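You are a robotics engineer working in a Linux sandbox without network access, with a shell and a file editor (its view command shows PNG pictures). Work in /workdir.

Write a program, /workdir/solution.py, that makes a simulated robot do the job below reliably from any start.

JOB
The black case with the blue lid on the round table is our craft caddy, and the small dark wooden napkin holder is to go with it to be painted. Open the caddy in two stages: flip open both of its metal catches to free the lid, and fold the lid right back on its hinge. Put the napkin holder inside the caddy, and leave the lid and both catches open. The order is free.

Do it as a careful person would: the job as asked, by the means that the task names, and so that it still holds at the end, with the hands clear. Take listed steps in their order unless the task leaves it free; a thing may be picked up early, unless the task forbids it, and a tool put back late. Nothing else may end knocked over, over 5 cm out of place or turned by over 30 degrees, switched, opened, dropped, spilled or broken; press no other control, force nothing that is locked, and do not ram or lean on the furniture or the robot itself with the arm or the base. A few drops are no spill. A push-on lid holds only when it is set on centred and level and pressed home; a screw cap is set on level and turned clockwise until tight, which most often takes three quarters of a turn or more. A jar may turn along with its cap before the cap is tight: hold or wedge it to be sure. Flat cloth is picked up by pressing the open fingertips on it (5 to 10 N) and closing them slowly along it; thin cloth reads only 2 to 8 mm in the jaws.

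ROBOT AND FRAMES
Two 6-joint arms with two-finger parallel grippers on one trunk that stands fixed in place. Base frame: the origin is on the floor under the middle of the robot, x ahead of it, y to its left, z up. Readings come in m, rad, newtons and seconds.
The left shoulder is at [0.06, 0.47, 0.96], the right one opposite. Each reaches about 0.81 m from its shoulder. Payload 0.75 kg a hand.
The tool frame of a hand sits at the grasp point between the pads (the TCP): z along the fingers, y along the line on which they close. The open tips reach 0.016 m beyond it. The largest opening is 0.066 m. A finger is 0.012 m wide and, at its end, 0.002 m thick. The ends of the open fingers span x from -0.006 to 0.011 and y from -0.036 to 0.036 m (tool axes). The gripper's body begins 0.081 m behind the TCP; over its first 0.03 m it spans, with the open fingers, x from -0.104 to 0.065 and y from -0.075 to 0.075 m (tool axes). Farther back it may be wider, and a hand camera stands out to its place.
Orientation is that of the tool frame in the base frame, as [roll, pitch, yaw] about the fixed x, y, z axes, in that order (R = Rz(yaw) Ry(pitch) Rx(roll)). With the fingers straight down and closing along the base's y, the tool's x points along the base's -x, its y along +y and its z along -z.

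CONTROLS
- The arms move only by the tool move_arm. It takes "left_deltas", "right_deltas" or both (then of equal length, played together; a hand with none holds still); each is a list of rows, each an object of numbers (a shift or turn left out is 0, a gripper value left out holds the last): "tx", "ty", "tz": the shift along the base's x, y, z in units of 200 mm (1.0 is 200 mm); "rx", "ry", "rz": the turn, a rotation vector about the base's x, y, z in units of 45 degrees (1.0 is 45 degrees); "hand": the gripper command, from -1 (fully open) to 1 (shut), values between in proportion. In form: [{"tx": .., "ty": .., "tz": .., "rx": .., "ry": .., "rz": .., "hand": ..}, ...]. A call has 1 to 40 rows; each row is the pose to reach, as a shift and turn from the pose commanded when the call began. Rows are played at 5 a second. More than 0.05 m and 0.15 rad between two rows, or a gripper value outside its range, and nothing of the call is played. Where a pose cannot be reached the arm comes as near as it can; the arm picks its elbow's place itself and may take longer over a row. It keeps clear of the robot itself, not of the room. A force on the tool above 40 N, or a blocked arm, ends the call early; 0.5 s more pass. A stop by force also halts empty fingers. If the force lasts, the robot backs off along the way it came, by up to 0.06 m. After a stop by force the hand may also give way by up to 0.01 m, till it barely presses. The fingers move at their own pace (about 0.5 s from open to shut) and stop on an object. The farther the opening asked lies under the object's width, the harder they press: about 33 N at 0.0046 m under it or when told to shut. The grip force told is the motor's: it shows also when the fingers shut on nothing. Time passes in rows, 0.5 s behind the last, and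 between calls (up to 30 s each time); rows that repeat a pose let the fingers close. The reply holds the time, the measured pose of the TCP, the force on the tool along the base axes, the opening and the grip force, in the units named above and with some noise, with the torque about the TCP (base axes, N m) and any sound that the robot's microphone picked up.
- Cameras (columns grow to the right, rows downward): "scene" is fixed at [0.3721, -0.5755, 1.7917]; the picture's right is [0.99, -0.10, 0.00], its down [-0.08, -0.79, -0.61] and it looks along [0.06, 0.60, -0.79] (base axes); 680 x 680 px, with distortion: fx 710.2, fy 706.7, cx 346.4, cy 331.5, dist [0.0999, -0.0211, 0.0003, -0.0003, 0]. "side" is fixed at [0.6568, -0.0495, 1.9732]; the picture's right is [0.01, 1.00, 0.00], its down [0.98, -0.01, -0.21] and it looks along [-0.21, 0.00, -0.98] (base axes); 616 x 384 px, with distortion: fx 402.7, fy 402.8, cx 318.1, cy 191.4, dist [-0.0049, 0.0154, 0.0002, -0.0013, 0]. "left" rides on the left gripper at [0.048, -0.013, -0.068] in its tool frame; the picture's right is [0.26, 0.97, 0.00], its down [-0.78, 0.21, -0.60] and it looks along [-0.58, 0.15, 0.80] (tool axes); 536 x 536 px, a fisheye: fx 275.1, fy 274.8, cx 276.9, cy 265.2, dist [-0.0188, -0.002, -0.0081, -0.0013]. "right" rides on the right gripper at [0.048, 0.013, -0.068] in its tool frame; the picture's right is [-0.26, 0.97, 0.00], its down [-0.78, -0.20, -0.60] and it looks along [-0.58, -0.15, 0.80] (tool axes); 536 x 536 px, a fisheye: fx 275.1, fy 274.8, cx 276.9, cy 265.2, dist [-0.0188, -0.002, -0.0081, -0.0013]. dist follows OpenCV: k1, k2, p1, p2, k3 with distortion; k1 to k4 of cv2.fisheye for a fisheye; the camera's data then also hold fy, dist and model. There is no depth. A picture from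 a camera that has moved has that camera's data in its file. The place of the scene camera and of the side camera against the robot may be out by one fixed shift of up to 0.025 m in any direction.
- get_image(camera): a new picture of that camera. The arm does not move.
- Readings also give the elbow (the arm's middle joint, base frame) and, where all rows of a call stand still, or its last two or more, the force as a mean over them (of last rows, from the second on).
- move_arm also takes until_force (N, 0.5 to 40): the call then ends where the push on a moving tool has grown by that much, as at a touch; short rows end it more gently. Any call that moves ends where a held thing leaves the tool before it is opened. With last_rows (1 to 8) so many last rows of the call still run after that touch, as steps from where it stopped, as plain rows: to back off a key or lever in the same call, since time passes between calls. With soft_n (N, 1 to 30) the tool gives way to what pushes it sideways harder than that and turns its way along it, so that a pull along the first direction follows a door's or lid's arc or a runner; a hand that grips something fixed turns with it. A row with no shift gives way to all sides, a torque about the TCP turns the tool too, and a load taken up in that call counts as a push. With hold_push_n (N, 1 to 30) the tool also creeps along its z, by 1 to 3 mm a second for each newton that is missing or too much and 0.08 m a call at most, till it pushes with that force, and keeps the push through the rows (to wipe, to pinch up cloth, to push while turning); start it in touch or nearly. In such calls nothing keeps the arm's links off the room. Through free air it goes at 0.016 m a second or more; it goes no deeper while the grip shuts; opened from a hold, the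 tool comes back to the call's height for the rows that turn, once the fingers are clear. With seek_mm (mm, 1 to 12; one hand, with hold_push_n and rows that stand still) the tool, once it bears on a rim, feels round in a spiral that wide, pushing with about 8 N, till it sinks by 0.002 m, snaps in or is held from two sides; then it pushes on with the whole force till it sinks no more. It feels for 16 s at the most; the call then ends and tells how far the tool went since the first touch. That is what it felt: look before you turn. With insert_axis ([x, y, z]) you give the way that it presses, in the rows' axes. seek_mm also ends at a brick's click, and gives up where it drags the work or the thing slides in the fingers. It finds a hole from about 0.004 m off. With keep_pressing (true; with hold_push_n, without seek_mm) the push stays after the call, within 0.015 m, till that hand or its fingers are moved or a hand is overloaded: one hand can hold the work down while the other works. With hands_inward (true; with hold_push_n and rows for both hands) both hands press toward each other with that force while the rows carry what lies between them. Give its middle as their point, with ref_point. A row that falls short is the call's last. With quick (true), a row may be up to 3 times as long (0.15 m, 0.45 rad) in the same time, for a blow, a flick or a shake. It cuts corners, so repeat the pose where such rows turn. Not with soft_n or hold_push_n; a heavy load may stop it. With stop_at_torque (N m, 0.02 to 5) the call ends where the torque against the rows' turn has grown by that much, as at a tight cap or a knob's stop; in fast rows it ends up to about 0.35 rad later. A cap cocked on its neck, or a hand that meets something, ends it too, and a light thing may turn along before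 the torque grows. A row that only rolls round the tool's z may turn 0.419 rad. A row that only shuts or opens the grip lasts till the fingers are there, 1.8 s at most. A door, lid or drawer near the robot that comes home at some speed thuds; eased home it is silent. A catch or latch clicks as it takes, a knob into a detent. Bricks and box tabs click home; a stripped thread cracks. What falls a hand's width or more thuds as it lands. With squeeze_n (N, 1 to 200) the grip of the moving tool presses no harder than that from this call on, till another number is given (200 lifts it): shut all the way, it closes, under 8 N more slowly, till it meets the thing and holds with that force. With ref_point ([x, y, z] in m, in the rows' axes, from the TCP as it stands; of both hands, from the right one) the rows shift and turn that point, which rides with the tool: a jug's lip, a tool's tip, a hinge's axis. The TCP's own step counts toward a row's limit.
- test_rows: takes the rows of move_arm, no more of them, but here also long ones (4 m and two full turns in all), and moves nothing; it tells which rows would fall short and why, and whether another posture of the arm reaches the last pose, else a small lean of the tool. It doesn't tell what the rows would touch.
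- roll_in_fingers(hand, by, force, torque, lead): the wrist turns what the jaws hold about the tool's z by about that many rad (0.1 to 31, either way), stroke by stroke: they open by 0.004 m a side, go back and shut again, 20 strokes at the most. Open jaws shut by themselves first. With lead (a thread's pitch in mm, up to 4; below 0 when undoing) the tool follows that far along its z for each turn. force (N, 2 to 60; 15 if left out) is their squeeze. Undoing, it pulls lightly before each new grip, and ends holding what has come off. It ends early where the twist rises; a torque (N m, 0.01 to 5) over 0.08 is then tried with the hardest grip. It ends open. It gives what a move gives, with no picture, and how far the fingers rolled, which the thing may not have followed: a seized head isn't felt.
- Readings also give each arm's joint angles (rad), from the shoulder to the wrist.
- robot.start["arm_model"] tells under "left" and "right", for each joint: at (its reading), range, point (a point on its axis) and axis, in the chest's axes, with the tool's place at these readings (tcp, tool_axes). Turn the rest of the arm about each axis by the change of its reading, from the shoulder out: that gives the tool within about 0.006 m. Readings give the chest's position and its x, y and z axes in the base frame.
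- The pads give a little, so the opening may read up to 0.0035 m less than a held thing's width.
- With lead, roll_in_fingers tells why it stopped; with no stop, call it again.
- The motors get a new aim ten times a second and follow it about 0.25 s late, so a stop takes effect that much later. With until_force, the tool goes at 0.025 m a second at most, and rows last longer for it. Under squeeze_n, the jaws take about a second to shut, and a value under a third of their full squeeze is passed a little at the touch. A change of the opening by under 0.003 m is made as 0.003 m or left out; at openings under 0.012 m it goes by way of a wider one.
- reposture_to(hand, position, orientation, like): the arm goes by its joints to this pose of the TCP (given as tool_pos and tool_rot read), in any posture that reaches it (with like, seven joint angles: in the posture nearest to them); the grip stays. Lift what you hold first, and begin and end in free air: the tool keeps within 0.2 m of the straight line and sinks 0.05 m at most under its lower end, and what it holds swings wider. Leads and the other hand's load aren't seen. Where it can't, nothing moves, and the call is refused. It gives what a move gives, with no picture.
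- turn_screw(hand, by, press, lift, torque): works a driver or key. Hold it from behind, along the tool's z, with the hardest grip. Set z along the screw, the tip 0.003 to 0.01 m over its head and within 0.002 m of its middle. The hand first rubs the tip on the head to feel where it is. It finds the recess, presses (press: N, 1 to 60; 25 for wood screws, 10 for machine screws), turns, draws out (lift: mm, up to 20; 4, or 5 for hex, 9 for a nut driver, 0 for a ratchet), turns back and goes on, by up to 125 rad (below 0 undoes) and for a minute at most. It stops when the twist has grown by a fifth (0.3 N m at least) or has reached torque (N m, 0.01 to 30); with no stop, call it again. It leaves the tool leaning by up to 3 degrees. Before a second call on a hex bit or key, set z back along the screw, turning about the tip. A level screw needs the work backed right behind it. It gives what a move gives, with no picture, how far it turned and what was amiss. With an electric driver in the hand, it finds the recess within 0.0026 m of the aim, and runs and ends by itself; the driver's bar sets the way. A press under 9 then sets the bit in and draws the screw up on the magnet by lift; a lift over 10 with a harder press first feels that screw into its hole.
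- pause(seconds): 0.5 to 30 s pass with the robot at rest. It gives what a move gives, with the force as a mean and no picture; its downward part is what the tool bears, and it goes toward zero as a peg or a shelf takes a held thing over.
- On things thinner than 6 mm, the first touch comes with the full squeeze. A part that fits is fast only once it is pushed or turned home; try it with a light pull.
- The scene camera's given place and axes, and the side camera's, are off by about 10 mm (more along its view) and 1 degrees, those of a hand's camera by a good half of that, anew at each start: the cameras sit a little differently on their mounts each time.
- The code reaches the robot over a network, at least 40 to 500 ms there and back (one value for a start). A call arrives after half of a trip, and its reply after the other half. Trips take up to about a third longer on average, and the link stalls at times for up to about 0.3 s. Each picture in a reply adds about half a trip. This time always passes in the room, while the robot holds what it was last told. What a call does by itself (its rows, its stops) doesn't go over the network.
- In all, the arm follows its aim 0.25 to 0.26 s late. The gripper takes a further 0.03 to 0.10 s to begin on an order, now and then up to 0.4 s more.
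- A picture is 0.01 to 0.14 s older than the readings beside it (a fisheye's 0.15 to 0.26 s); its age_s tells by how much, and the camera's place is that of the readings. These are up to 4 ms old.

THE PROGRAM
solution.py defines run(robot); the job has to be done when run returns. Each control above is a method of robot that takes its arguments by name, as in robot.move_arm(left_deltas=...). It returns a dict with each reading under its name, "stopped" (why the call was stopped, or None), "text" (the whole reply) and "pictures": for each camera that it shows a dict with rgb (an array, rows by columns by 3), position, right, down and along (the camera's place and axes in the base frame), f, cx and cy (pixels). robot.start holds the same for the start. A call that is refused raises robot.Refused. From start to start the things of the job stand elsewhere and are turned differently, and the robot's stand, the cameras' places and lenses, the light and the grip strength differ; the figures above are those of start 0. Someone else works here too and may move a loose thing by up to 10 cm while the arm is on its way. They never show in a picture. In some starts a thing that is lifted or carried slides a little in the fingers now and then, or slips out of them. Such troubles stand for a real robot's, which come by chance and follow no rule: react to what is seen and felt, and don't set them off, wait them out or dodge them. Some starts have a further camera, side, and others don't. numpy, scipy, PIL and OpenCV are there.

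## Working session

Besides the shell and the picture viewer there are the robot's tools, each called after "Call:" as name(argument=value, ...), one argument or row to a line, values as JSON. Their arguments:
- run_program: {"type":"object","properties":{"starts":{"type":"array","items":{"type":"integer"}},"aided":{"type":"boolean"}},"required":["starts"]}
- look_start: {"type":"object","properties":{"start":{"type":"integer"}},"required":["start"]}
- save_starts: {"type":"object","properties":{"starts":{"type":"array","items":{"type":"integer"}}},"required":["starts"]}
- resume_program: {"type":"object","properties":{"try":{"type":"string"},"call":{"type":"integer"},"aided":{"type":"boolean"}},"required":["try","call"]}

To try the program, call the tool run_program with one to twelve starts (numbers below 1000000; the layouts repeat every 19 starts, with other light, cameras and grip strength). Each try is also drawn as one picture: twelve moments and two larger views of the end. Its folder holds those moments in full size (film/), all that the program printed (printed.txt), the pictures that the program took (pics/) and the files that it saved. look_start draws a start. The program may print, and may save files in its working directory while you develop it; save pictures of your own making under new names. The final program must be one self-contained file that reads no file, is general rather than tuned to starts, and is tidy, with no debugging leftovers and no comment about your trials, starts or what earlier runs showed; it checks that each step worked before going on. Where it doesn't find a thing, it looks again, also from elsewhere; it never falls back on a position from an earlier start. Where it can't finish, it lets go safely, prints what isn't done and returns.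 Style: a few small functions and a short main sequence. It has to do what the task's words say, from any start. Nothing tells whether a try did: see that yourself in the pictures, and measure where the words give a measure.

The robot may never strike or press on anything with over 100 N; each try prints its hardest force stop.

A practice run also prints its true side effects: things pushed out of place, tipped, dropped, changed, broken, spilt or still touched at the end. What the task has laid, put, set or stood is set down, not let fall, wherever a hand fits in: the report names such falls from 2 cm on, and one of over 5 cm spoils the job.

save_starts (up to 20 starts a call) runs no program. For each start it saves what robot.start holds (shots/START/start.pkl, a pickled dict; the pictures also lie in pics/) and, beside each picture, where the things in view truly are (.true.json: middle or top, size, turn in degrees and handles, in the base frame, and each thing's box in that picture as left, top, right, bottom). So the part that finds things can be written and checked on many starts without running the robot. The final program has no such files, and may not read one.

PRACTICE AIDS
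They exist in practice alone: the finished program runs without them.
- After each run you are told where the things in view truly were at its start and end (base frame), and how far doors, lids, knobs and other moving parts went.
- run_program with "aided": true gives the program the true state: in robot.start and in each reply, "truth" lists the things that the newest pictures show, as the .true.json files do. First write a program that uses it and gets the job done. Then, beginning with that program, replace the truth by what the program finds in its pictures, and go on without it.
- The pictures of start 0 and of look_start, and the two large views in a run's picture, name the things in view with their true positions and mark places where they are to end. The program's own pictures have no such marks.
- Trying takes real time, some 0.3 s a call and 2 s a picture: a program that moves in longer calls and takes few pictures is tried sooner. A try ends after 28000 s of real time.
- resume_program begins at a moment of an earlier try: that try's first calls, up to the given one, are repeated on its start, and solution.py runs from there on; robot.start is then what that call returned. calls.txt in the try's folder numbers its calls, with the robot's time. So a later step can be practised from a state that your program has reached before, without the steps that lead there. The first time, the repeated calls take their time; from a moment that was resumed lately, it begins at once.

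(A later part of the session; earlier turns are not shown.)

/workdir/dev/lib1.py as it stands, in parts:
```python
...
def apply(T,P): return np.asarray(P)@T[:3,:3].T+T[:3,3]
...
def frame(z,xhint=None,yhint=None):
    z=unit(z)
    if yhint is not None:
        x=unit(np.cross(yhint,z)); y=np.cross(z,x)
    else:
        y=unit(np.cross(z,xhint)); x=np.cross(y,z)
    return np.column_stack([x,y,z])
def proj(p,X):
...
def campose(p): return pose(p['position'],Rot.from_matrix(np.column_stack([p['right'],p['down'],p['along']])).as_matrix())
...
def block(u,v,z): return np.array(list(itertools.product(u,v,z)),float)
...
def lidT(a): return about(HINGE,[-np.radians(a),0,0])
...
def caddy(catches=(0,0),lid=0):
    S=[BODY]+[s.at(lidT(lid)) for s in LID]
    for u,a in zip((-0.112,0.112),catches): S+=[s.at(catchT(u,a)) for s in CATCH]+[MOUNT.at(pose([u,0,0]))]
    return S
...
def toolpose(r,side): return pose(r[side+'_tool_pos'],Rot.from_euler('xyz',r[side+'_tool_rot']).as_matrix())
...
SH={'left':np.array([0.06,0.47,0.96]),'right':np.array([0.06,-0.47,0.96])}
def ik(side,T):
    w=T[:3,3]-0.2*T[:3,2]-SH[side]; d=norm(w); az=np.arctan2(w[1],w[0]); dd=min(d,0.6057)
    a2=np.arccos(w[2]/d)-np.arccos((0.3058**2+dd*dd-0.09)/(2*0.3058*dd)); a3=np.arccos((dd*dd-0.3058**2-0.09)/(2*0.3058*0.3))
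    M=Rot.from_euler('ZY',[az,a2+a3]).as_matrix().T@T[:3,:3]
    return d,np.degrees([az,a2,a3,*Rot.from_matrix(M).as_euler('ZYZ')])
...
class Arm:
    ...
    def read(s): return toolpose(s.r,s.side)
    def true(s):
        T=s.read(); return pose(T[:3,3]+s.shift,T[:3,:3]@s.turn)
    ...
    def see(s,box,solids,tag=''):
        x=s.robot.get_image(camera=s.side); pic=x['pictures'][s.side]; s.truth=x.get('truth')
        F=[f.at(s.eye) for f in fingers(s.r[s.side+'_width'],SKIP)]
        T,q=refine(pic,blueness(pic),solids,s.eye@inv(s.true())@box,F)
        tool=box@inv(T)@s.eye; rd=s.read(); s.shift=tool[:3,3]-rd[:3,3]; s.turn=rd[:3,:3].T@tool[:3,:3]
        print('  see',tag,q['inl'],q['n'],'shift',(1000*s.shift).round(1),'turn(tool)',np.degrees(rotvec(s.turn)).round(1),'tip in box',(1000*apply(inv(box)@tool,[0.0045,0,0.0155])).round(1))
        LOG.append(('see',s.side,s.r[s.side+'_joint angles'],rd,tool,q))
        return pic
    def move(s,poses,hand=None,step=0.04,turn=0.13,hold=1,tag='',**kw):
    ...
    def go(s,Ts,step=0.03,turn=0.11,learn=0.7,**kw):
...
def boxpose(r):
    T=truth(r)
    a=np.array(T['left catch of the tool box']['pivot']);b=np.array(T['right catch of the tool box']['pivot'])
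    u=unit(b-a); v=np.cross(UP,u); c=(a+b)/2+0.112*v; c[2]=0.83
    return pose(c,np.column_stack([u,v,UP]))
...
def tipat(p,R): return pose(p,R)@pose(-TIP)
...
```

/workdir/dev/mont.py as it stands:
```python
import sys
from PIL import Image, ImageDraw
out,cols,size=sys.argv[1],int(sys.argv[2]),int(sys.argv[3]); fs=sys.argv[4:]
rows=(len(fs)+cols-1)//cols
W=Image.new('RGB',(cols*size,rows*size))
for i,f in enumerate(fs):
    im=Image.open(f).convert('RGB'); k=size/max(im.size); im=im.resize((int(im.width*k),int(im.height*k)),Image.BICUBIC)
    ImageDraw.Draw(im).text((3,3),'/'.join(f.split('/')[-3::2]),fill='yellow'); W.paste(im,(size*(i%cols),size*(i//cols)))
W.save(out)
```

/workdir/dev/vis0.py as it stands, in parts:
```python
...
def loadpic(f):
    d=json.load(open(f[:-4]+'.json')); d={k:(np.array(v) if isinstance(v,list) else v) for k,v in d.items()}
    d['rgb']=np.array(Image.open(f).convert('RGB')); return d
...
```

```bash
cd /workdir/dev; cat >> lib1.py <<'E'
import builtins
def print(*a):
    with open('log.txt','a') as f: builtins.print(*a,file=f)
E
cat > e8.py <<'E'
def run(robot):
    box=boxpose(robot.start); best=[]
    for side in SH:
      for u in (-0.112,0.112):
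        for a in np.arange(-30,31,5):
          for sg in (1,-1):
            R=frame([np.tan(np.radians(a)),-0.19,-1],yhint=[0,sg,0])
            T=box@tipat([u,-0.11,0.19],R); d,q=ik(side,T)
            best.append((max(d,0.5)+0.001*abs(a)+0.0003*abs(q[5])+0.01*max(0,q[4]-115),side,u,R,d,q))
    _,side,u,R,d,q=min(best,key=lambda x:x[0]); print('plan',side,u,d,q.round(0))
    A=Arm(robot,side); A.box=box
    at=lambda p,R:box@tipat(p,R)
    A.go([at([u,-0.12,0.25],R)],hold=2,tag='above',hand=-1); A.see(box,caddy())
    p=np.array([u,-0.078,0.179])
    A.go([at(p+[0,0,0.03],R)],tag='near',hand=1)
    A.go([at(p+[0,0,0.007],R)],tag='near')
    A.go([at(p-[0,0,0.02],R)],tag='touch',learn=0,step=0.01)
    for w in (0.012,0.016,0.02,0.024,0.028,0.032,0.04,0.05,0.066):
        A.move([A.cmd],tag=f'W{w}',hand=1-w/0.033,hold=0)
E
cat lib1.py e8.py > ../solution.py
```

```text
(no output)
```

Call:
run_program(
  starts=[0,1,3,4,10,12],
  aided=true,
)

```text
start 0: the program ran to its end; ended at 16 s after 14 calls; force stops 0; side effects: tool box lid is still touched; picture: runs/010_start0/film.png
truly, at the start (base frame, m): left catch of the tool box middle [0.378, -0.231, 0.987], turned to -0.0 degrees (shut 0.0, open 95.0); right catch of the tool box middle [0.594, -0.289, 0.987], turned to -0.0 degrees (shut 0.0, open 95.0); tool box lid middle [0.515, -0.153, 0.997], turned to -0.0 degrees (shut 0.0, open 105.0); napkin holder middle [0.511, 0.102, 0.867], turned -57.0 degrees; tool box middle [0.515, -0.152, 0.891], turned -15.0 degrees; blue reel of thread middle [0.5, -0.522, 0.85], turned 90.0 degrees
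truly, at the end (base frame, m): left catch of the tool box middle [0.376, -0.238, 0.98], turned to 31.3 degrees (shut 0.0, open 95.0); right catch of the tool box middle [0.598, -0.279, 0.987], turned to -0.0 degrees (shut 0.0, open 95.0); tool box lid middle [0.524, -0.14, 0.997], turned to -0.0 degrees (shut 0.0, open 105.0); napkin holder middle [0.511, 0.102, 0.867], turned -57.0 degrees; tool box middle [0.525, -0.139, 0.891], turned -17.0 degrees; blue reel of thread middle [0.5, -0.522, 0.85], turned 90.0 degrees
truly, parts that move: left catch of the tool box turns from 0 (shut) to 95 (open) degrees: -0 at the start, -0 to 31.3 on the way, 31.3 at the end; right catch of the tool box turns from 0 (shut) to 95 (open) degrees: -0 at the start, -0 to -0 on the way, -0 at the end; tool box lid turns from 0 (shut) to 105 (open) degrees: -0 at the start, -0 to -0 on the way, -0 at the end

start 1: the program ran to its end; ended at 17 s after 14 calls; force stops 0; side effects: tool box lid is still touched; picture: runs/010_start1/film.png
truly, at the start (base frame, m): left catch of the tool box middle [0.399, -0.153, 0.987], turned to -0.0 degrees (shut 0.0, open 95.0); right catch of the tool box middle [0.62, -0.189, 0.987], turned to -0.0 degrees (shut 0.0, open 95.0); tool box lid middle [0.527, -0.062, 0.997], turned to -0.0 degrees (shut 0.0, open 105.0); napkin holder middle [0.563, 0.248, 0.867], turned -100.0 degrees; tool box middle [0.527, -0.061, 0.891], turned -9.0 degrees
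truly, at the end (base frame, m): left catch of the tool box middle [0.398, -0.178, 0.984], turned to 19.1 degrees (shut 0.0, open 95.0); right catch of the tool box middle [0.622, -0.191, 0.987], turned to 0.0 degrees (shut 0.0, open 95.0); tool box lid middle [0.526, -0.067, 0.997], turned to -0.0 degrees (shut 0.0, open 105.0); napkin holder middle [0.563, 0.248, 0.867], turned -100.0 degrees; tool box middle [0.526, -0.066, 0.891], turned -8.0 degrees; blue reel of thread middle [0.621, -0.3, 0.85], turned 90.0 degrees
truly, parts that move: left catch of the tool box turns from 0 (shut) to 95 (open) degrees: -0 at the start, -0 to 19.1 on the way, 19.1 at the end; right catch of the tool box turns from 0 (shut) to 95 (open) degrees: -0 at the start, -0 to -0 on the way, 0 at the end; tool box lid turns from 0 (shut) to 105 (open) degrees: -0 at the start, -0 to -0 on the way, -0 at the end

start 3: the program ran to its end; ended at 16 s after 14 calls; force stops 0; side effects: tool box lid is still touched; picture: runs/010_start3/film.png
truly, at the start (base frame, m): left catch of the tool box middle [0.504, -0.229, 0.987], turned to -0.0 degrees (shut 0.0, open 95.0); right catch of the tool box middle [0.723, -0.277, 0.987], turned to -0.0 degrees (shut 0.0, open 95.0); tool box lid middle [0.637, -0.145, 0.997], turned to -0.0 degrees (shut 0.0, open 105.0); napkin holder middle [0.549, 0.182, 0.867], turned -88.0 degrees; tool box middle [0.637, -0.144, 0.891], turned -12.0 degrees
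truly, at the end (base frame, m): left catch of the tool box middle [0.5, -0.254, 0.982], turned to 26.4 degrees (shut 0.0, open 95.0); right catch of the tool box middle [0.724, -0.277, 0.987], turned to 0.0 degrees (shut 0.0, open 95.0); tool box lid middle [0.637, -0.146, 0.997], turned to -0.0 degrees (shut 0.0, open 105.0); napkin holder middle [0.549, 0.182, 0.867], turned -88.0 degrees; tool box middle [0.638, -0.145, 0.891], turned -12.0 degrees; blue reel of thread middle [0.672, -0.45, 0.85], turned 90.0 degrees
truly, parts that move: left catch of the tool box turns from 0 (shut) to 95 (open) degrees: -0 at the start, -0 to 26.4 on the way, 26.4 at the end; right catch of the tool box turns from 0 (shut) to 95 (open) degrees: -0 at the start, -0 to -0 on the way, 0 at the end; tool box lid turns from 0 (shut) to 105 (open) degrees: -0 at the start, -0 to -0 on the way, -0 at the end

start 4: the program ran to its end; ended at 17 s after 14 calls; force stops 0; side effects: tool box lid is still touched; picture: runs/010_start4/film.png
truly, at the start (base frame, m): left catch of the tool box middle [0.375, -0.217, 0.987], turned to -0.0 degrees (shut 0.0, open 95.0); right catch of the tool box middle [0.568, -0.33, 0.987], turned to -0.0 degrees (shut 0.0, open 95.0); tool box lid middle [0.527, -0.178, 0.997], turned to -0.0 degrees (shut 0.0, open 105.0); napkin holder middle [0.506, 0.264, 0.867], turned -47.0 degrees; tool box middle [0.528, -0.177, 0.891], turned -30.0 degrees; blue reel of thread middle [0.457, -0.4, 0.85], turned 90.0 degrees
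truly, at the end (base frame, m): left catch of the tool box middle [0.365, -0.232, 0.98], turned to 31.0 degrees (shut 0.0, open 95.0); right catch of the tool box middle [0.57, -0.326, 0.987], turned to -0.0 degrees (shut 0.0, open 95.0); tool box lid middle [0.532, -0.173, 0.997], turned to -0.0 degrees (shut 0.0, open 105.0); napkin holder middle [0.506, 0.264, 0.867], turned -47.0 degrees; tool box middle [0.532, -0.172, 0.891], turned -32.0 degrees; blue reel of thread middle [0.457, -0.4, 0.85], turned 90.0 degrees
truly, parts that move: left catch of the tool box turns from 0 (shut) to 95 (open) degrees: -0 at the start, -0 to 31 on the way, 31 at the end; right catch of the tool box turns from 0 (shut) to 95 (open) degrees: -0 at the start, -0 to -0 on the way, -0 at the end; tool box lid turns from 0 (shut) to 105 (open) degrees: -0 at the start, -0 to -0 on the way, -0 at the end

start 10: the program ran to its end; ended at 18 s after 14 calls; force stops 0; side effects: tool box lid is still touched; picture: runs/010_start10/film.png
truly, at the start (base frame, m): left catch of the tool box middle [0.45, -0.17, 0.987], turned to -0.0 degrees (shut 0.0, open 95.0); right catch of the tool box middle [0.674, -0.163, 0.987], turned to -0.0 degrees (shut 0.0, open 95.0); tool box lid middle [0.558, -0.056, 0.997], turned to -0.0 degrees (shut 0.0, open 105.0); napkin holder middle [0.529, 0.391, 0.867], turned -44.0 degrees; tool box middle [0.558, -0.055, 0.891], turned 2.0 degrees; blue reel of thread middle [0.468, -0.3, 0.85], turned 90.0 degrees
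truly, at the end (base frame, m): left catch of the tool box middle [0.453, -0.193, 0.98], turned to 30.1 degrees (shut 0.0, open 95.0); right catch of the tool box middle [0.676, -0.16, 0.987], turned to -0.0 degrees (shut 0.0, open 95.0); tool box lid middle [0.561, -0.053, 0.997], turned to -0.0 degrees (shut 0.0, open 105.0); napkin holder middle [0.529, 0.391, 0.867], turned -44.0 degrees; tool box middle [0.561, -0.052, 0.891], turned 2.0 degrees; blue reel of thread middle [0.468, -0.3, 0.85], turned 90.0 degrees
truly, parts that move: left catch of the tool box turns from 0 (shut) to 95 (open) degrees: -0 at the start, -0 to 30.1 on the way, 30.1 at the end; right catch of the tool box turns from 0 (shut) to 95 (open) degrees: -0 at the start, -0 to -0 on the way, -0 at the end; tool box lid turns from 0 (shut) to 105 (open) degrees: -0 at the start, -0 to -0 on the way, -0 at the end

start 12: the program ran to its end; ended at 18 s after 14 calls; force stops 0; side effects: tool box lid is still touched; picture: runs/010_start12/film.png
truly, at the start (base frame, m): left catch of the tool box middle [0.412, 0.116, 0.987], turned to -0.0 degrees (shut 0.0, open 95.0); right catch of the tool box middle [0.369, -0.104, 0.987], turned to -0.0 degrees (shut 0.0, open 95.0); tool box lid middle [0.499, -0.016, 0.997], turned to -0.0 degrees (shut 0.0, open 105.0); napkin holder middle [0.484, 0.289, 0.867], turned 15.0 degrees; tool box middle [0.5, -0.016, 0.891], turned -101.0 degrees; blue reel of thread middle [0.461, -0.4, 0.85], turned 90.0 degrees
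truly, at the end (base frame, m): left catch of the tool box middle [0.42, 0.118, 0.987], turned to -0.0 degrees (shut 0.0, open 95.0); right catch of the tool box middle [0.349, -0.097, 0.977], turned to 37.0 degrees (shut 0.0, open 95.0); tool box lid middle [0.509, -0.012, 0.997], turned to -0.0 degrees (shut 0.0, open 105.0); napkin holder middle [0.484, 0.289, 0.867], turned 15.0 degrees; tool box middle [0.51, -0.012, 0.891], turned -100.0 degrees; blue reel of thread middle [0.461, -0.4, 0.85], turned 90.0 degrees
truly, parts that move: left catch of the tool box turns from 0 (shut) to 95 (open) degrees: -0 at the start, -0 to -0 on the way, -0 at the end; right catch of the tool box turns from 0 (shut) to 95 (open) degrees: -0 at the start, -0 to 37 on the way, 37 at the end; tool box lid turns from 0 (shut) to 105 (open) degrees: -0 at the start, -0 to -0 on the way, -0 at the end
```

```bash
cd /workdir; for s in 0 1 3 4 10 12; do echo "== $s"; grep -E "^(W|touch)" runs/010_start$s/log.txt | sed -E 's/ [rl] err \[[^]]*\] dq \[[^]]*\]//; s/ d0\.[0-9]+//; s/ +/ /g' | cut -c1-150; done
```

```text
== 0
touch F [5.1, 8.8, 25.6] w 0.0 25.4 tip [-113.9 -79.5 179.1] -0.0 -0.0 -0.0[0.515, -0.152, 0.891]0
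W0.012 F [3.5, 6.3, 28.0] w 0.0101 0.0 tip [-113.3 -81.2 180. ] 4.0 -0.0 -0.0[0.516, -0.151, 0.891]0
W0.016 F [-14.3, -13.3, 12.5] w 0.0145 0.0 tip [-113.2 -82.5 180.7] 6.9 -0.0 -0.0[0.516, -0.151, 0.891]0
W0.02 F [-4.6, -3.9, 21.5] w 0.0181 0.0 tip [-112.8 -83.3 180.9] 9.0 0.0 -0.0[0.517, -0.15, 0.891]0
W0.024 F [-4.5, -4.2, 21.3] w 0.0225 0.1 tip [-112.4 -83.6 181.2] 11.8 -0.0 -0.0[0.517, -0.15, 0.891]0
W0.028 F [-8.3, -7.8, 19.6] w 0.0269 0.0 tip [-112.1 -84. 181.6] 14.5 0.0 -0.0[0.518, -0.149, 0.891]0
W0.032 F [-10.1, -10.2, 18.4] w 0.03 0.0 tip [-111.8 -84.2 181.8] 16.5 -0.0 -0.0[0.519, -0.148, 0.891]0
W0.04 F [1.1, 0.3, 27.5] w 0.0382 0.0 tip [-111.2 -84.1 182.3] 23.3 0.0 -0.0[0.52, -0.146, 0.891]0
W0.05 F [-5.3, -7.3, 19.4] w 0.0485 0.0 tip [-110.6 -84.6 183.1] 30.6 -0.0 -0.0[0.522, -0.144, 0.891]0
W0.066 F [-3.2, -5.7, 22.0] w 0.0638 0.0 tip [-110. -84.5 184.1] 31.3 -0.0 -0.0[0.525, -0.139, 0.891]0
== 1
touch F [3.3, 12.1, 16.6] w 0.0 24.1 tip [-113.1 -79.9 181.7] -0.0 -0.0 -0.0[0.527, -0.061, 0.891]0
W0.012 F [4.4, 12.1, 15.7] w 0.0105 0.0 tip [-112.5 -78.6 182.4] 0.1 -0.0 -0.0[0.526, -0.062, 0.891]0
W0.016 F [7.4, 17.7, 17.9] w 0.014 0.1 tip [-112. -78.1 182.3] 0.1 -0.0 -0.0[0.526, -0.063, 0.891]0
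W0.02 F [5.0, 13.3, 14.0] w 0.0183 0.0 tip [-112. -77.7 182.5] 0.1 -0.0 -0.0[0.526, -0.064, 0.891]0
W0.024 F [1.6, 6.5, 9.9] w 0.0222 0.1 tip [-112.6 -77.3 182.6] 0.1 -0.0 -0.0[0.525, -0.065, 0.891]0
W0.028 F [5.5, 16.0, 15.8] w 0.0257 0.1 tip [-113. -76.8 182.6] 0.1 -0.0 -0.0[0.525, -0.066, 0.891]0
W0.032 F [6.9, 19.0, 16.2] w 0.0293 0.0 tip [-112.8 -76.5 182.7] 0.1 -0.0 -0.0[0.525, -0.066, 0.891]0
W0.04 F [1.2, 8.1, 13.4] w 0.0398 0.1 tip [-113.3 -77.6 183.1] 4.5 -0.0 -0.0[0.525, -0.067, 0.891]0
W0.05 F [1.0, 7.4, 15.0] w 0.0488 0.0 tip [-113. -79.5 183.8] 10.2 0.0 -0.0[0.525, -0.067, 0.891]0
W0.066 F [-4.3, -2.8, 9.5] w 0.0651 0.1 tip [-111.9 -81.4 184.7] 19.1 0.0 -0.0[0.526, -0.066, 0.891]0
== 3
touch F [9.0, 11.1, 18.4] w 0.0 25.1 tip [-113.5 -79. 181.6] -0.0 -0.0 -0.0[0.637, -0.144, 0.891]0
W0.012 F [7.9, 11.3, 16.8] w 0.0108 0.0 tip [-112.9 -77.8 182.3] 0.0 -0.0 -0.0[0.637, -0.145, 0.891]0
W0.016 F [12.0, 14.8, 18.5] w 0.014 0.0 tip [-112.5 -77.1 182.4] 0.1 -0.0 -0.0[0.636, -0.145, 0.891]0
W0.02 F [3.2, 4.6, 10.3] w 0.0184 0.0 tip [-113.2 -76.3 182.8] 0.1 0.0 -0.0[0.636, -0.146, 0.891]0
W0.024 F [11.5, 13.6, 15.6] w 0.0212 0.0 tip [-113.7 -75.4 182.7] 0.1 -0.0 -0.0[0.636, -0.146, 0.891]0
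W0.028 F [7.6, 11.6, 16.1] w 0.0278 0.1 tip [-114.1 -75.8 182.9] 3.1 -0.0 -0.0[0.636, -0.146, 0.891]0
W0.032 F [2.5, 6.7, 13.7] w 0.031 0.1 tip [-114.1 -76.4 183.2] 4.1 -0.0 -0.0[0.636, -0.146, 0.891]0
W0.04 F [2.4, 7.9, 14.2] w 0.0394 0.0 tip [-113.7 -77.8 183.6] 8.4 -0.0 -0.0[0.636, -0.146, 0.891]0
W0.05 F [1.5, 5.0, 15.5] w 0.0496 0.1 tip [-113.1 -79.4 184. ] 15.1 -0.0 -0.0[0.636, -0.146, 0.891]0
W0.066 F [-2.5, -0.5, 11.9] w 0.0648 0.0 tip [-112. -81.5 185. ] 26.4 0.0 -0.0[0.638, -0.145, 0.891]0
== 4
touch F [8.3, 9.7, 16.6] w 0.0 26.0 tip [-113.3 -78.8 178.4] -0.0 -0.0 -0.0[0.528, -0.177, 0.891]0
W0.012 F [8.4, 8.3, 16.1] w 0.0112 0.1 tip [-113.2 -79.1 179.6] 3.1 -0.0 -0.0[0.528, -0.177, 0.891]0
W0.016 F [7.8, 8.4, 16.6] w 0.0152 0.0 tip [-113.1 -79.2 180. ] 4.0 -0.0 -0.0[0.528, -0.177, 0.891]0
W0.02 F [-2.6, -2.2, 5.9] w 0.0192 0.0 tip [-113.1 -80.1 180.2] 6.1 -0.0 -0.0[0.528, -0.177, 0.891]0
W0.024 F [6.6, 7.4, 17.4] w 0.0232 0.0 tip [-112.8 -80.6 180.4] 8.2 -0.0 -0.0[0.528, -0.176, 0.891]0
W0.028 F [-0.2, -0.8, 11.6] w 0.0272 0.1 tip [-112.7 -80.8 180.8] 10.7 0.0 -0.0[0.529, -0.176, 0.891]0
W0.032 F [-9.5, -8.0, 5.0] w 0.0316 0.0 tip [-112.6 -81.7 180.9] 12.6 -0.0 -0.0[0.529, -0.176, 0.891]0
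W0.04 F [2.4, 3.4, 16.4] w 0.0384 0.0 tip [-112.5 -82.2 181.4] 18.3 -0.0 -0.0[0.53, -0.175, 0.891]0
W0.05 F [-3.5, -2.5, 11.2] w 0.0496 0.2 tip [-112.6 -82.4 182.5] 25.0 -0.0 -0.0[0.531, -0.174, 0.891]0
W0.066 F [-1.5, -2.6, 12.2] w 0.0648 0.1 tip [-112.3 -82.1 183.6] 31.0 -0.0 -0.0[0.532, -0.172, 0.891]0
== 10
touch F [0.4, 9.4, 27.2] w 0.0 25.3 tip [-111.9 -77.7 180.4] -0.0 -0.0 -0.0[0.558, -0.055, 0.891]0
W0.012 F [-2.3, 4.5, 22.3] w 0.0091 0.0 tip [-110.7 -77.6 181.5] 0.2 -0.0 -0.0[0.559, -0.054, 0.891]0
W0.016 F [0.9, 7.0, 22.7] w 0.0138 0.1 tip [-110.5 -76.3 181.8] 0.6 -0.0 -0.0[0.559, -0.055, 0.891]0
W0.02 F [-6.0, -3.2, 17.9] w 0.019 0.0 tip [-110.5 -77.2 181.9] 3.1 -0.0 -0.0[0.559, -0.055, 0.891]0
W0.024 F [-4.4, -0.8, 20.8] w 0.0224 0.1 tip [-110.1 -78.1 182.2] 5.1 -0.0 -0.0[0.559, -0.055, 0.891]0
W0.028 F [-7.4, -4.5, 18.2] w 0.0273 0.1 tip [-109.7 -79.3 182.3] 7.7 0.0 -0.0[0.559, -0.054, 0.891]0
W0.032 F [-7.4, -6.7, 19.2] w 0.0309 0.1 tip [-109.6 -80.5 182.6] 9.9 -0.0 -0.0[0.559, -0.054, 0.891]0
W0.04 F [-2.5, 2.8, 25.7] w 0.0387 0.0 tip [-108.7 -81.5 183.1] 14.7 -0.0 -0.0[0.559, -0.054, 0.891]0
W0.05 F [-6.8, -5.9, 19.2] w 0.0484 0.0 tip [-107.9 -82.9 183.7] 19.9 -0.0 -0.0[0.559, -0.054, 0.891]0
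W0.066 F [-1.5, -0.6, 25.0] w 0.0645 0.0 tip [-106.8 -84.7 184.5] 30.1 -0.0 -0.0[0.561, -0.052, 0.891]0
== 12
touch F [5.6, 1.6, 31.1] w 0.0 25.6 tip [112.3 -80.5 181.6] -0.0 -0.0 -0.0[0.5, -0.016, 0.891]0
W0.012 F [2.6, 0.0, 27.7] w 0.0107 0.0 tip [111.2 -79.9 182.4] -0.0 3.0 -0.0[0.5, -0.016, 0.891]0
W0.016 F [6.3, 2.0, 30.6] w 0.0136 0.0 tip [110.9 -80.7 182.6] 0.0 4.2 -0.0[0.5, -0.016, 0.891]0
W0.02 F [5.3, 0.7, 29.5] w 0.0179 0.1 tip [110.8 -82. 182.9] -0.0 6.8 -0.0[0.501, -0.016, 0.891]0
W0.024 F [3.4, 1.0, 29.3] w 0.0221 0.1 tip [110.5 -83.1 183.2] 0.0 9.4 -0.0[0.501, -0.015, 0.891]0
W0.028 F [-11.3, -7.5, 20.6] w 0.0264 0.0 tip [110.1 -84.1 183.6] -0.0 12.0 -0.0[0.502, -0.015, 0.891]0
W0.032 F [-6.3, -3.6, 25.2] w 0.0308 0.0 tip [109.6 -85.2 184. ] 0.0 14.6 -0.0[0.503, -0.015, 0.891]0
W0.04 F [-13.1, -6.5, 20.2] w 0.0379 0.0 tip [108.8 -86.2 184.4] 0.0 19.9 -0.0[0.504, -0.014, 0.891]0
W0.05 F [-12.4, -5.7, 21.5] w 0.0481 0.1 tip [108.2 -87.6 185.1] -0.0 28.0 -0.0[0.506, -0.013, 0.891]0
W0.066 F [-13.5, -6.1, 19.2] w 0.0644 0.1 tip [107.7 -88.8 186.1] -0.0 37.0 -0.0[0.51, -0.012, 0.891]0
```

```bash
cd /workdir/dev; cat > e9.py <<'E'
def run(robot):
    st=pickle.load(open('/workdir/shots/4/start.pkl','rb')); now=robot.start
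    class P: start=st
    A=Arm(P,'right'); A.robot=robot; A.r=now; A.cmd=A.read()
    A.move([A.cmd],tag='sync')
    box=boxpose(A.r); A.box=box
    at=lambda p,R:box@tipat(p,R)
    def ori(p,yaw=10):
        p,yaw=np.radians([p,yaw]); return frame([np.sin(yaw)*np.cos(p),np.cos(yaw)*np.cos(p),-np.sin(p)],xhint=[0,0,-1])
    T=at([0,-0.16,0.26],ori(15)); print(ik('right',T))
    A.go([at([0.05,-0.16,0.28],inv(box)[:3,:3]@A.read()[:3,:3])],tag='up')
    A.r=robot.reposture_to(hand='right',position=list(T[:3,3]),orientation=list(Rot.from_matrix(T[:3,:3]).as_euler('xyz'))); A.cmd=T; print(A.r['text'])
    A.go([at([0,-0.15,0.16],ori(10))],hold=2,tag='front',hand=-1); A.see(box,caddy((95,90)))
    A.go([at([0,-0.125,0.112],ori(10))],hand=1,tag='near')
    A.go([at([0,-0.1015,0.112],ori(10))],tag='touch',learn=0)
    robot.get_image(camera='scene')
    for a,v,z,p in[(0,-0.1025,0.121,10),(4,-0.1025,0.121,10),(8,-0.1025,0.121,12),(14,-0.098,0.118,22),(20,-0.085,0.115,28),(35,-0.08,0.124,28),(50,-0.08,0.124,28),(65,-0.08,0.124,28),(75,-0.08,0.124,28),(82,-0.08,0.124,28),(89,-0.08,0.124,28),(96,-0.08,0.124,28)]:
        A.go([at(apply(lidT(a),[0,v,z]),ori(p))],tag=f'lid{a}',step=0.012,learn=0)
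        if a in(20,65): robot.get_image(camera='scene')
    A.go([at([0,-0.1,0.33],ori(40))],tag='off',hand=-1)
    for c in('scene','side','right'): robot.get_image(camera=c)
E
cat lib1.py e9.py > ../solution.py
cat > lg.sh <<'E'
#!/bin/bash
grep -v "goal err" $1/log.txt | sed -E 's/ [rl] err \[[^]]*\] dq \[[^]]*\]//; s/ +/ /g' | cut -c1-${2:-170}
E
chmod +x lg.sh
```

```text
(no output)
```

Call:
resume_program(
  try="006_start4",
  call=48,
  aided=true,
)

```text
start 4: the program ran to its end; ended at 96 s after 26 calls; force stops 0; side effects: none; picture: runs/011_start4/film.png
truly, at the start (base frame, m): left catch of the tool box middle [0.375, -0.217, 0.987], turned to -0.0 degrees (shut 0.0, open 95.0); right catch of the tool box middle [0.568, -0.33, 0.987], turned to -0.0 degrees (shut 0.0, open 95.0); tool box lid middle [0.527, -0.178, 0.997], turned to -0.0 degrees (shut 0.0, open 105.0); napkin holder middle [0.506, 0.264, 0.867], turned -47.0 degrees; tool box middle [0.528, -0.177, 0.891], turned -30.0 degrees; blue reel of thread middle [0.457, -0.4, 0.85], turned 90.0 degrees
truly, at the end (base frame, m): left catch of the tool box middle [0.336, -0.264, 0.93], turned to 95.0 degrees (shut 0.0, open 95.0); right catch of the tool box middle [0.527, -0.381, 0.931], turned to 94.3 degrees (shut 0.0, open 95.0); tool box lid middle [0.609, -0.034, 1.047], turned to 105.0 degrees (shut 0.0, open 105.0); napkin holder middle [0.506, 0.264, 0.867], turned -47.0 degrees; tool box middle [0.517, -0.182, 0.891], turned -32.0 degrees; blue reel of thread middle [0.457, -0.4, 0.85], turned 90.0 degrees
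truly, parts that move: left catch of the tool box turns from 0 (shut) to 95 (open) degrees: -0 at the start, -0 to 95 on the way, 95 at the end; right catch of the tool box turns from 0 (shut) to 95 (open) degrees: -0 at the start, -0 to 94.3 on the way, 94.3 at the end; tool box lid turns from 0 (shut) to 105 (open) degrees: -0 at the start, -0 to 105 on the way, 105 at the end
```

```bash
cd /workdir; d=$(ls -d runs/* | tail -1); dev/lg.sh $d; ls $d/pics/*.png; python3 dev/mont.py view/m.png 3 560 $(ls $d/pics/*.png | tail -7 | grep -v '^$' | tail -6)
```

```text
calib {'n': 96, 'inl': 83, 'sd': array([0.0044, 0.0044, 0.0024, 0.0005, 0.0004, 0.0004])}
sync F [-13.9, -5.8, -5.6] w 0.066 0.1 d0.526 tip [ 546.7 -375.4 1067. ] 95.0 90.3 -0.0[0.505, -0.212, 0.891]0
(np.float64(0.30245693502169335), array([ -9.5775, -8.0472, 120.1059, 86.1407, 56.5988, -106.8003]))
up F [14.6, 5.6, 6.1] w 0.066 0.1 d0.498 tip [ 53.2 -157.3 286.4] 95.0 90.3 -0.0[0.505, -0.212, 0.891]0
time: 70.8
left_tool_pos: [0.2999, 0.47, 1.1572]
left_tool_rot: [-3.137, -0.009, -3.141]
left_ft_force: [0.8, -1.0, 1.9]
left_ft_torque: [0.1, -0.08, 0.04]
left_width: 0.066
left_grip_force: 0.0
left_joint angles: [-0.003, -0.337, 0.0, 1.588, 0.005, 1.899, -0.003]
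left_elbow: [0.0169, 0.47, 1.2629]
right_tool_pos: [0.4182, -0.3601, 1.0896]
right_tool_rot: [3.07, 1.287, -2.33]
right_ft_force: [12.3, -2.7, 0.8]
right_ft_torque: [0.01, 0.04, 0.3]
right_width: 0.066
right_grip_force: 0.1
right_joint angles: [-0.162, -0.312, 0.0, 2.288, 1.489, 0.988, -1.855]
right_elbow: [0.025, -0.4639, 1.2641]
chest position: [0.0002, 0.0001, 0.9601]
chest axes: [[1.0, 0.0, 0.0], [0.0, 1.0, 0.0], [0.0, 0.0, 1.0]]
stops so far: 1, the hardest at 42 N
front F [2.8, 0.1, 6.5] w 0.066 0.1 d0.241 tip [ -5.4 -152.1 151.8] 95.0 90.3 -0.0[0.505, -0.212, 0.891]0
 see 111 121 shift [11.3 -9.6 11. ] turn(tool) [ 1.8 -2.7 3.9] tip in box [ 9.5 -154.5 163.5]
near F [-8.2, -2.3, 6.0] w 0.0 25.8 d0.243 tip [ -2.6 -126.1 108.7] 95.0 90.3 -0.0[0.505, -0.212, 0.891]0
touch F [-12.9, -6.9, 5.0] w 0.0 25.3 d0.259 tip [ 2. -102.4 112.5] 95.0 90.4 -0.0[0.506, -0.21, 0.891]0
lid0 F [1.3, -1.4, -13.6] w 0.0 25.7 d0.259 tip [ 1.9 -102.6 119.3] 95.0 90.4 0.0[0.507, -0.209, 0.891]0
lid4 F [-0.1, -0.2, -11.7] w 0.0 25.5 d0.262 tip [ 2.2 -102.1 134.3] 95.0 90.4 4.0[0.507, -0.209, 0.891]0
lid8 F [1.3, -3.6, -13.8] w 0.0 26.0 d0.269 tip [ 3.6 -101.2 149.5] 95.0 90.4 8.1[0.507, -0.209, 0.891]0
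lid14 F [0.2, -6.1, -11.1] w 0.0 25.9 d0.301 tip [ 5.1 -94.7 170.6] 95.0 90.4 13.6[0.508, -0.204, 0.891]0
lid20 F [-1.1, -5.8, -10.1] w 0.0 25.7 d0.333 tip [ 2.6 -77.4 185.3] 95.0 90.5 17.1[0.514, -0.189, 0.891]0
lid35 F [-10.4, -6.1, -6.0] w 0.0 25.8 d0.376 tip [ 4.5 -46.9 241.8] 95.0 90.5 33.0[0.516, -0.186, 0.891]0
lid50 F [-12.6, -7.7, -3.3] w 0.0 26.0 d0.416 tip [ 5.1 -13. 277.3] 95.0 90.6 45.0[0.518, -0.181, 0.891]0
lid65 F [-10.6, -9.4, -1.8] w 0.0 25.6 d0.457 tip [ 6.5 26.6 308.8] 95.0 90.6 58.5[0.518, -0.181, 0.891]0
lid75 F [-13.2, -6.4, -6.9] w 0.0 25.5 d0.483 tip [ -0.5 59.7 310.9] 95.0 90.6 66.5[0.518, -0.181, 0.891]0
lid82 F [-14.5, -7.8, -6.5] w 0.0 26.2 d0.501 tip [ -1.1 82.4 314.9] 95.0 90.6 101.6[0.518, -0.181, 0.891]0
lid89 F [-13.9, -9.1, -7.4] w 0.0 25.7 d0.518 tip [ -0.6 105. 317.1] 95.0 94.3 105.0[0.517, -0.182, 0.891]0
lid96 F [-15.9, -9.9, -7.2] w 0.0 26.2 d0.533 tip [ -1.7 127.6 315.9] 95.0 94.3 105.0[0.517, -0.182, 0.891]0
off F [11.7, 4.5, 5.1] w 0.0656 0.0 d0.450 tip [ -1.5 -98.2 335.6] 95.0 94.3 105.0[0.517, -0.182, 0.891]0
runs/011_start4/pics/061_scene.png
runs/011_start4/pics/067_right.png
runs/011_start4/pics/070_scene.png
runs/011_start4/pics/077_scene.png
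runs/011_start4/pics/082_scene.png
runs/011_start4/pics/089_scene.png
runs/011_start4/pics/090_side.png
runs/011_start4/pics/091_right.png
```

View /workdir/view/m.png

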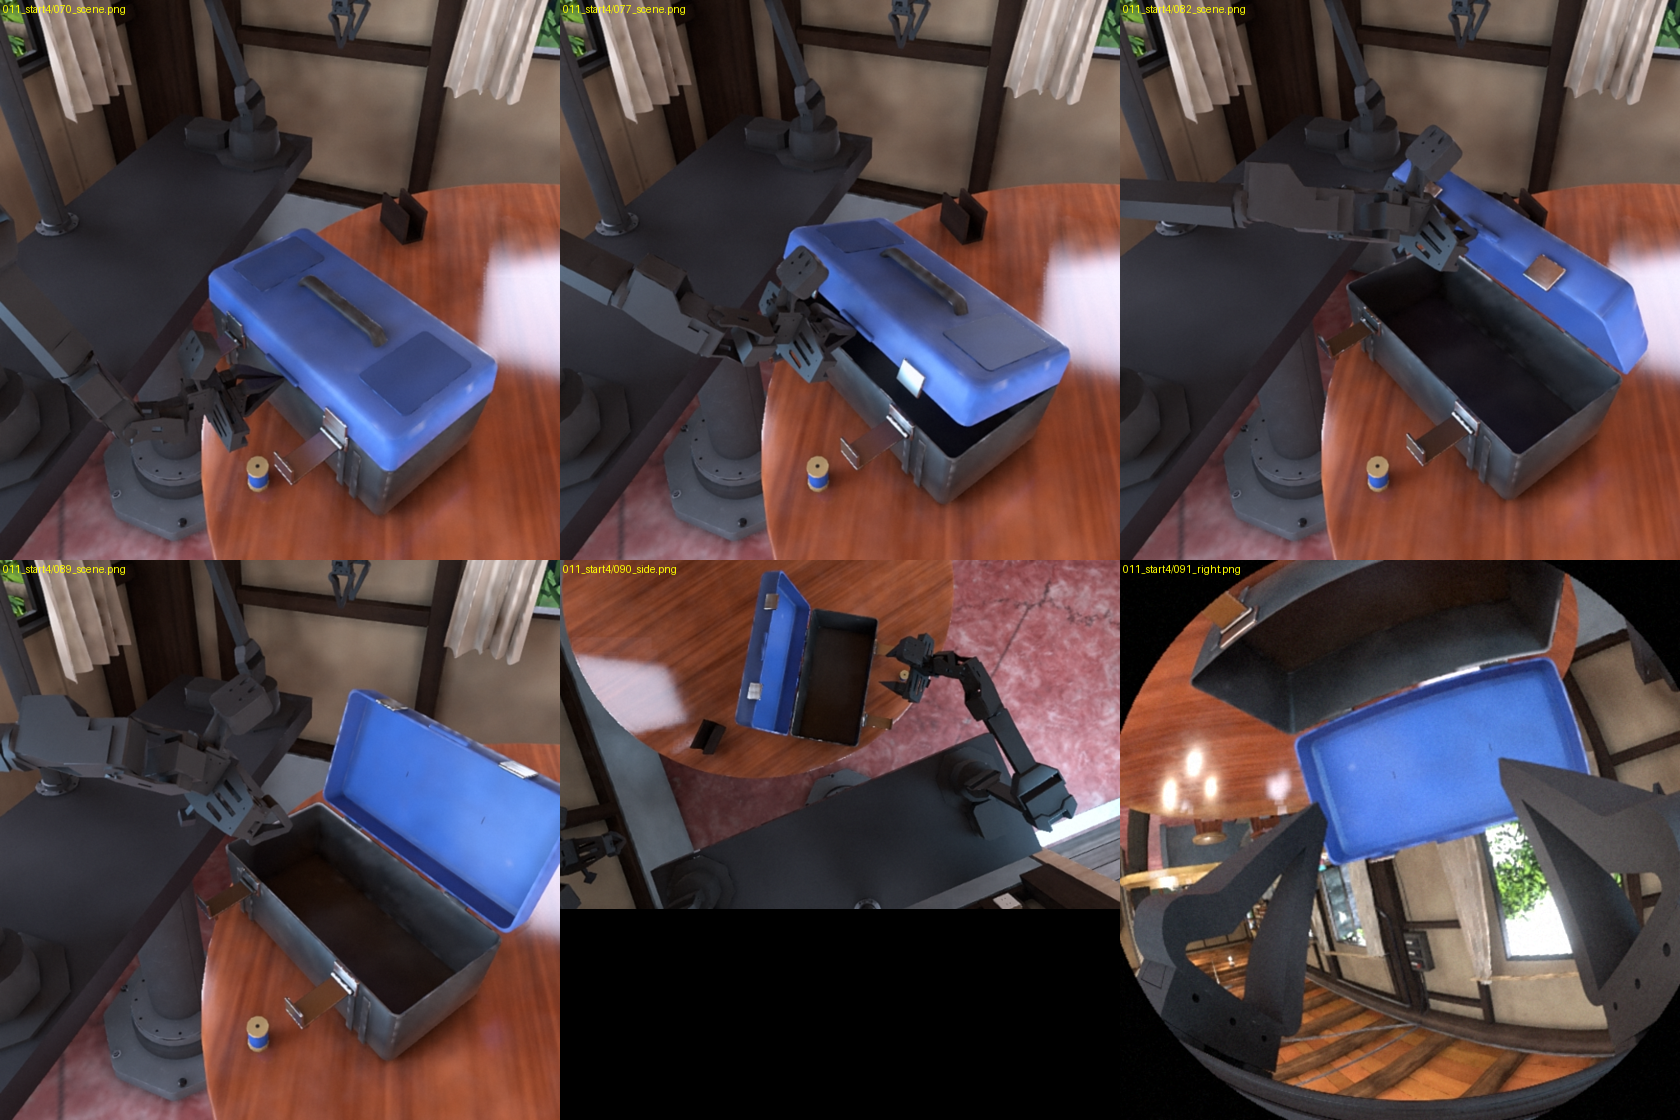

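```bash
cd /workdir/dev; cat > g1.py <<'E'
from vis0 import *
import lib1 as L
from PIL import Image
# holder zooms
ims=[]
for s in (4,5,10,16,8,13):
    d=[t for t in json.load(open(glob.glob(f'/workdir/shots/{s}/pics/*scene*.true.json')[0]))['things'] if t['name']=='napkin holder'][0]
    b=d['box']; cx,cy=(b[0]+b[2])//2,(b[1]+b[3])//2
    im=np.array(Image.open(glob.glob(f'/workdir/shots/{s}/pics/*scene.png')[0]).convert('RGB').crop((cx-50,cy-50,cx+50,cy+50))).astype(float)
    ims.append(cv2.resize((255*(im/255)**0.55).astype(np.uint8),None,fx=4,fy=4,interpolation=cv2.INTER_CUBIC))
top=np.vstack([np.hstack(ims[:3]),np.hstack(ims[3:])])
Image.fromarray(top).save('/workdir/view/h.png')
out=[]
for f,g in(('089_scene','091_right'),('090_side','091_right')):
    p=loadpic(f'/workdir/runs/011_start4/pics/{f}.png'); h=loadpic(f'/workdir/runs/011_start4/pics/{g}.png')
    st=pickle.load(open('/workdir/shots/4/start.pkl','rb')); eye=L.inv(L.campose(st['pictures']['right']))@L.toolpose(st,'right')
    T=L.campose(h)@eye; C=L.inv(L.campose(p))@T
    k=3 if 'scene' in f else 6
    im=cv2.resize((255*(p['rgb']/255)**0.6).astype(np.uint8),None,fx=k,fy=k,interpolation=cv2.INTER_CUBIC)
    for B,col in((L.block([-0.04,0.035],[-0.075,0.075],[-0.111,-0.075]),(255,0,0)),(L.block([-0.104,-0.06],[-0.023,0.023],[-0.13,-0.081]),(0,255,0)),(L.block([0.035,0.065],[-0.0,0.03],[-0.085,-0.058]),(255,255,0)),(L.block([-0.03,0.03],[-0.03,0.03],[-0.22,-0.111]),(0,255,255)),(L.block([0,0.009],[-0.035,0.035],[0.015,0.0155]),(255,0,255))):
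        px=((L.proj(p,L.apply(C,B))+.5)*k).astype(int)
        for i in range(8):
            for j in range(i):
                if bin(i^j).count('1')==1: cv2.line(im,tuple(px[i]),tuple(px[j]),col,1,cv2.LINE_AA)
    c=((L.proj(p,L.apply(C,[0,0,-0.1]))+.5)*k).astype(int)
    out.append(np.array(Image.fromarray(im).crop((c[0]-400,c[1]-350,c[0]+400,c[1]+350))))
Image.fromarray(np.hstack(out)).save('/workdir/view/g.png')
E
python3 g1.py
```

```text
(no output)
```

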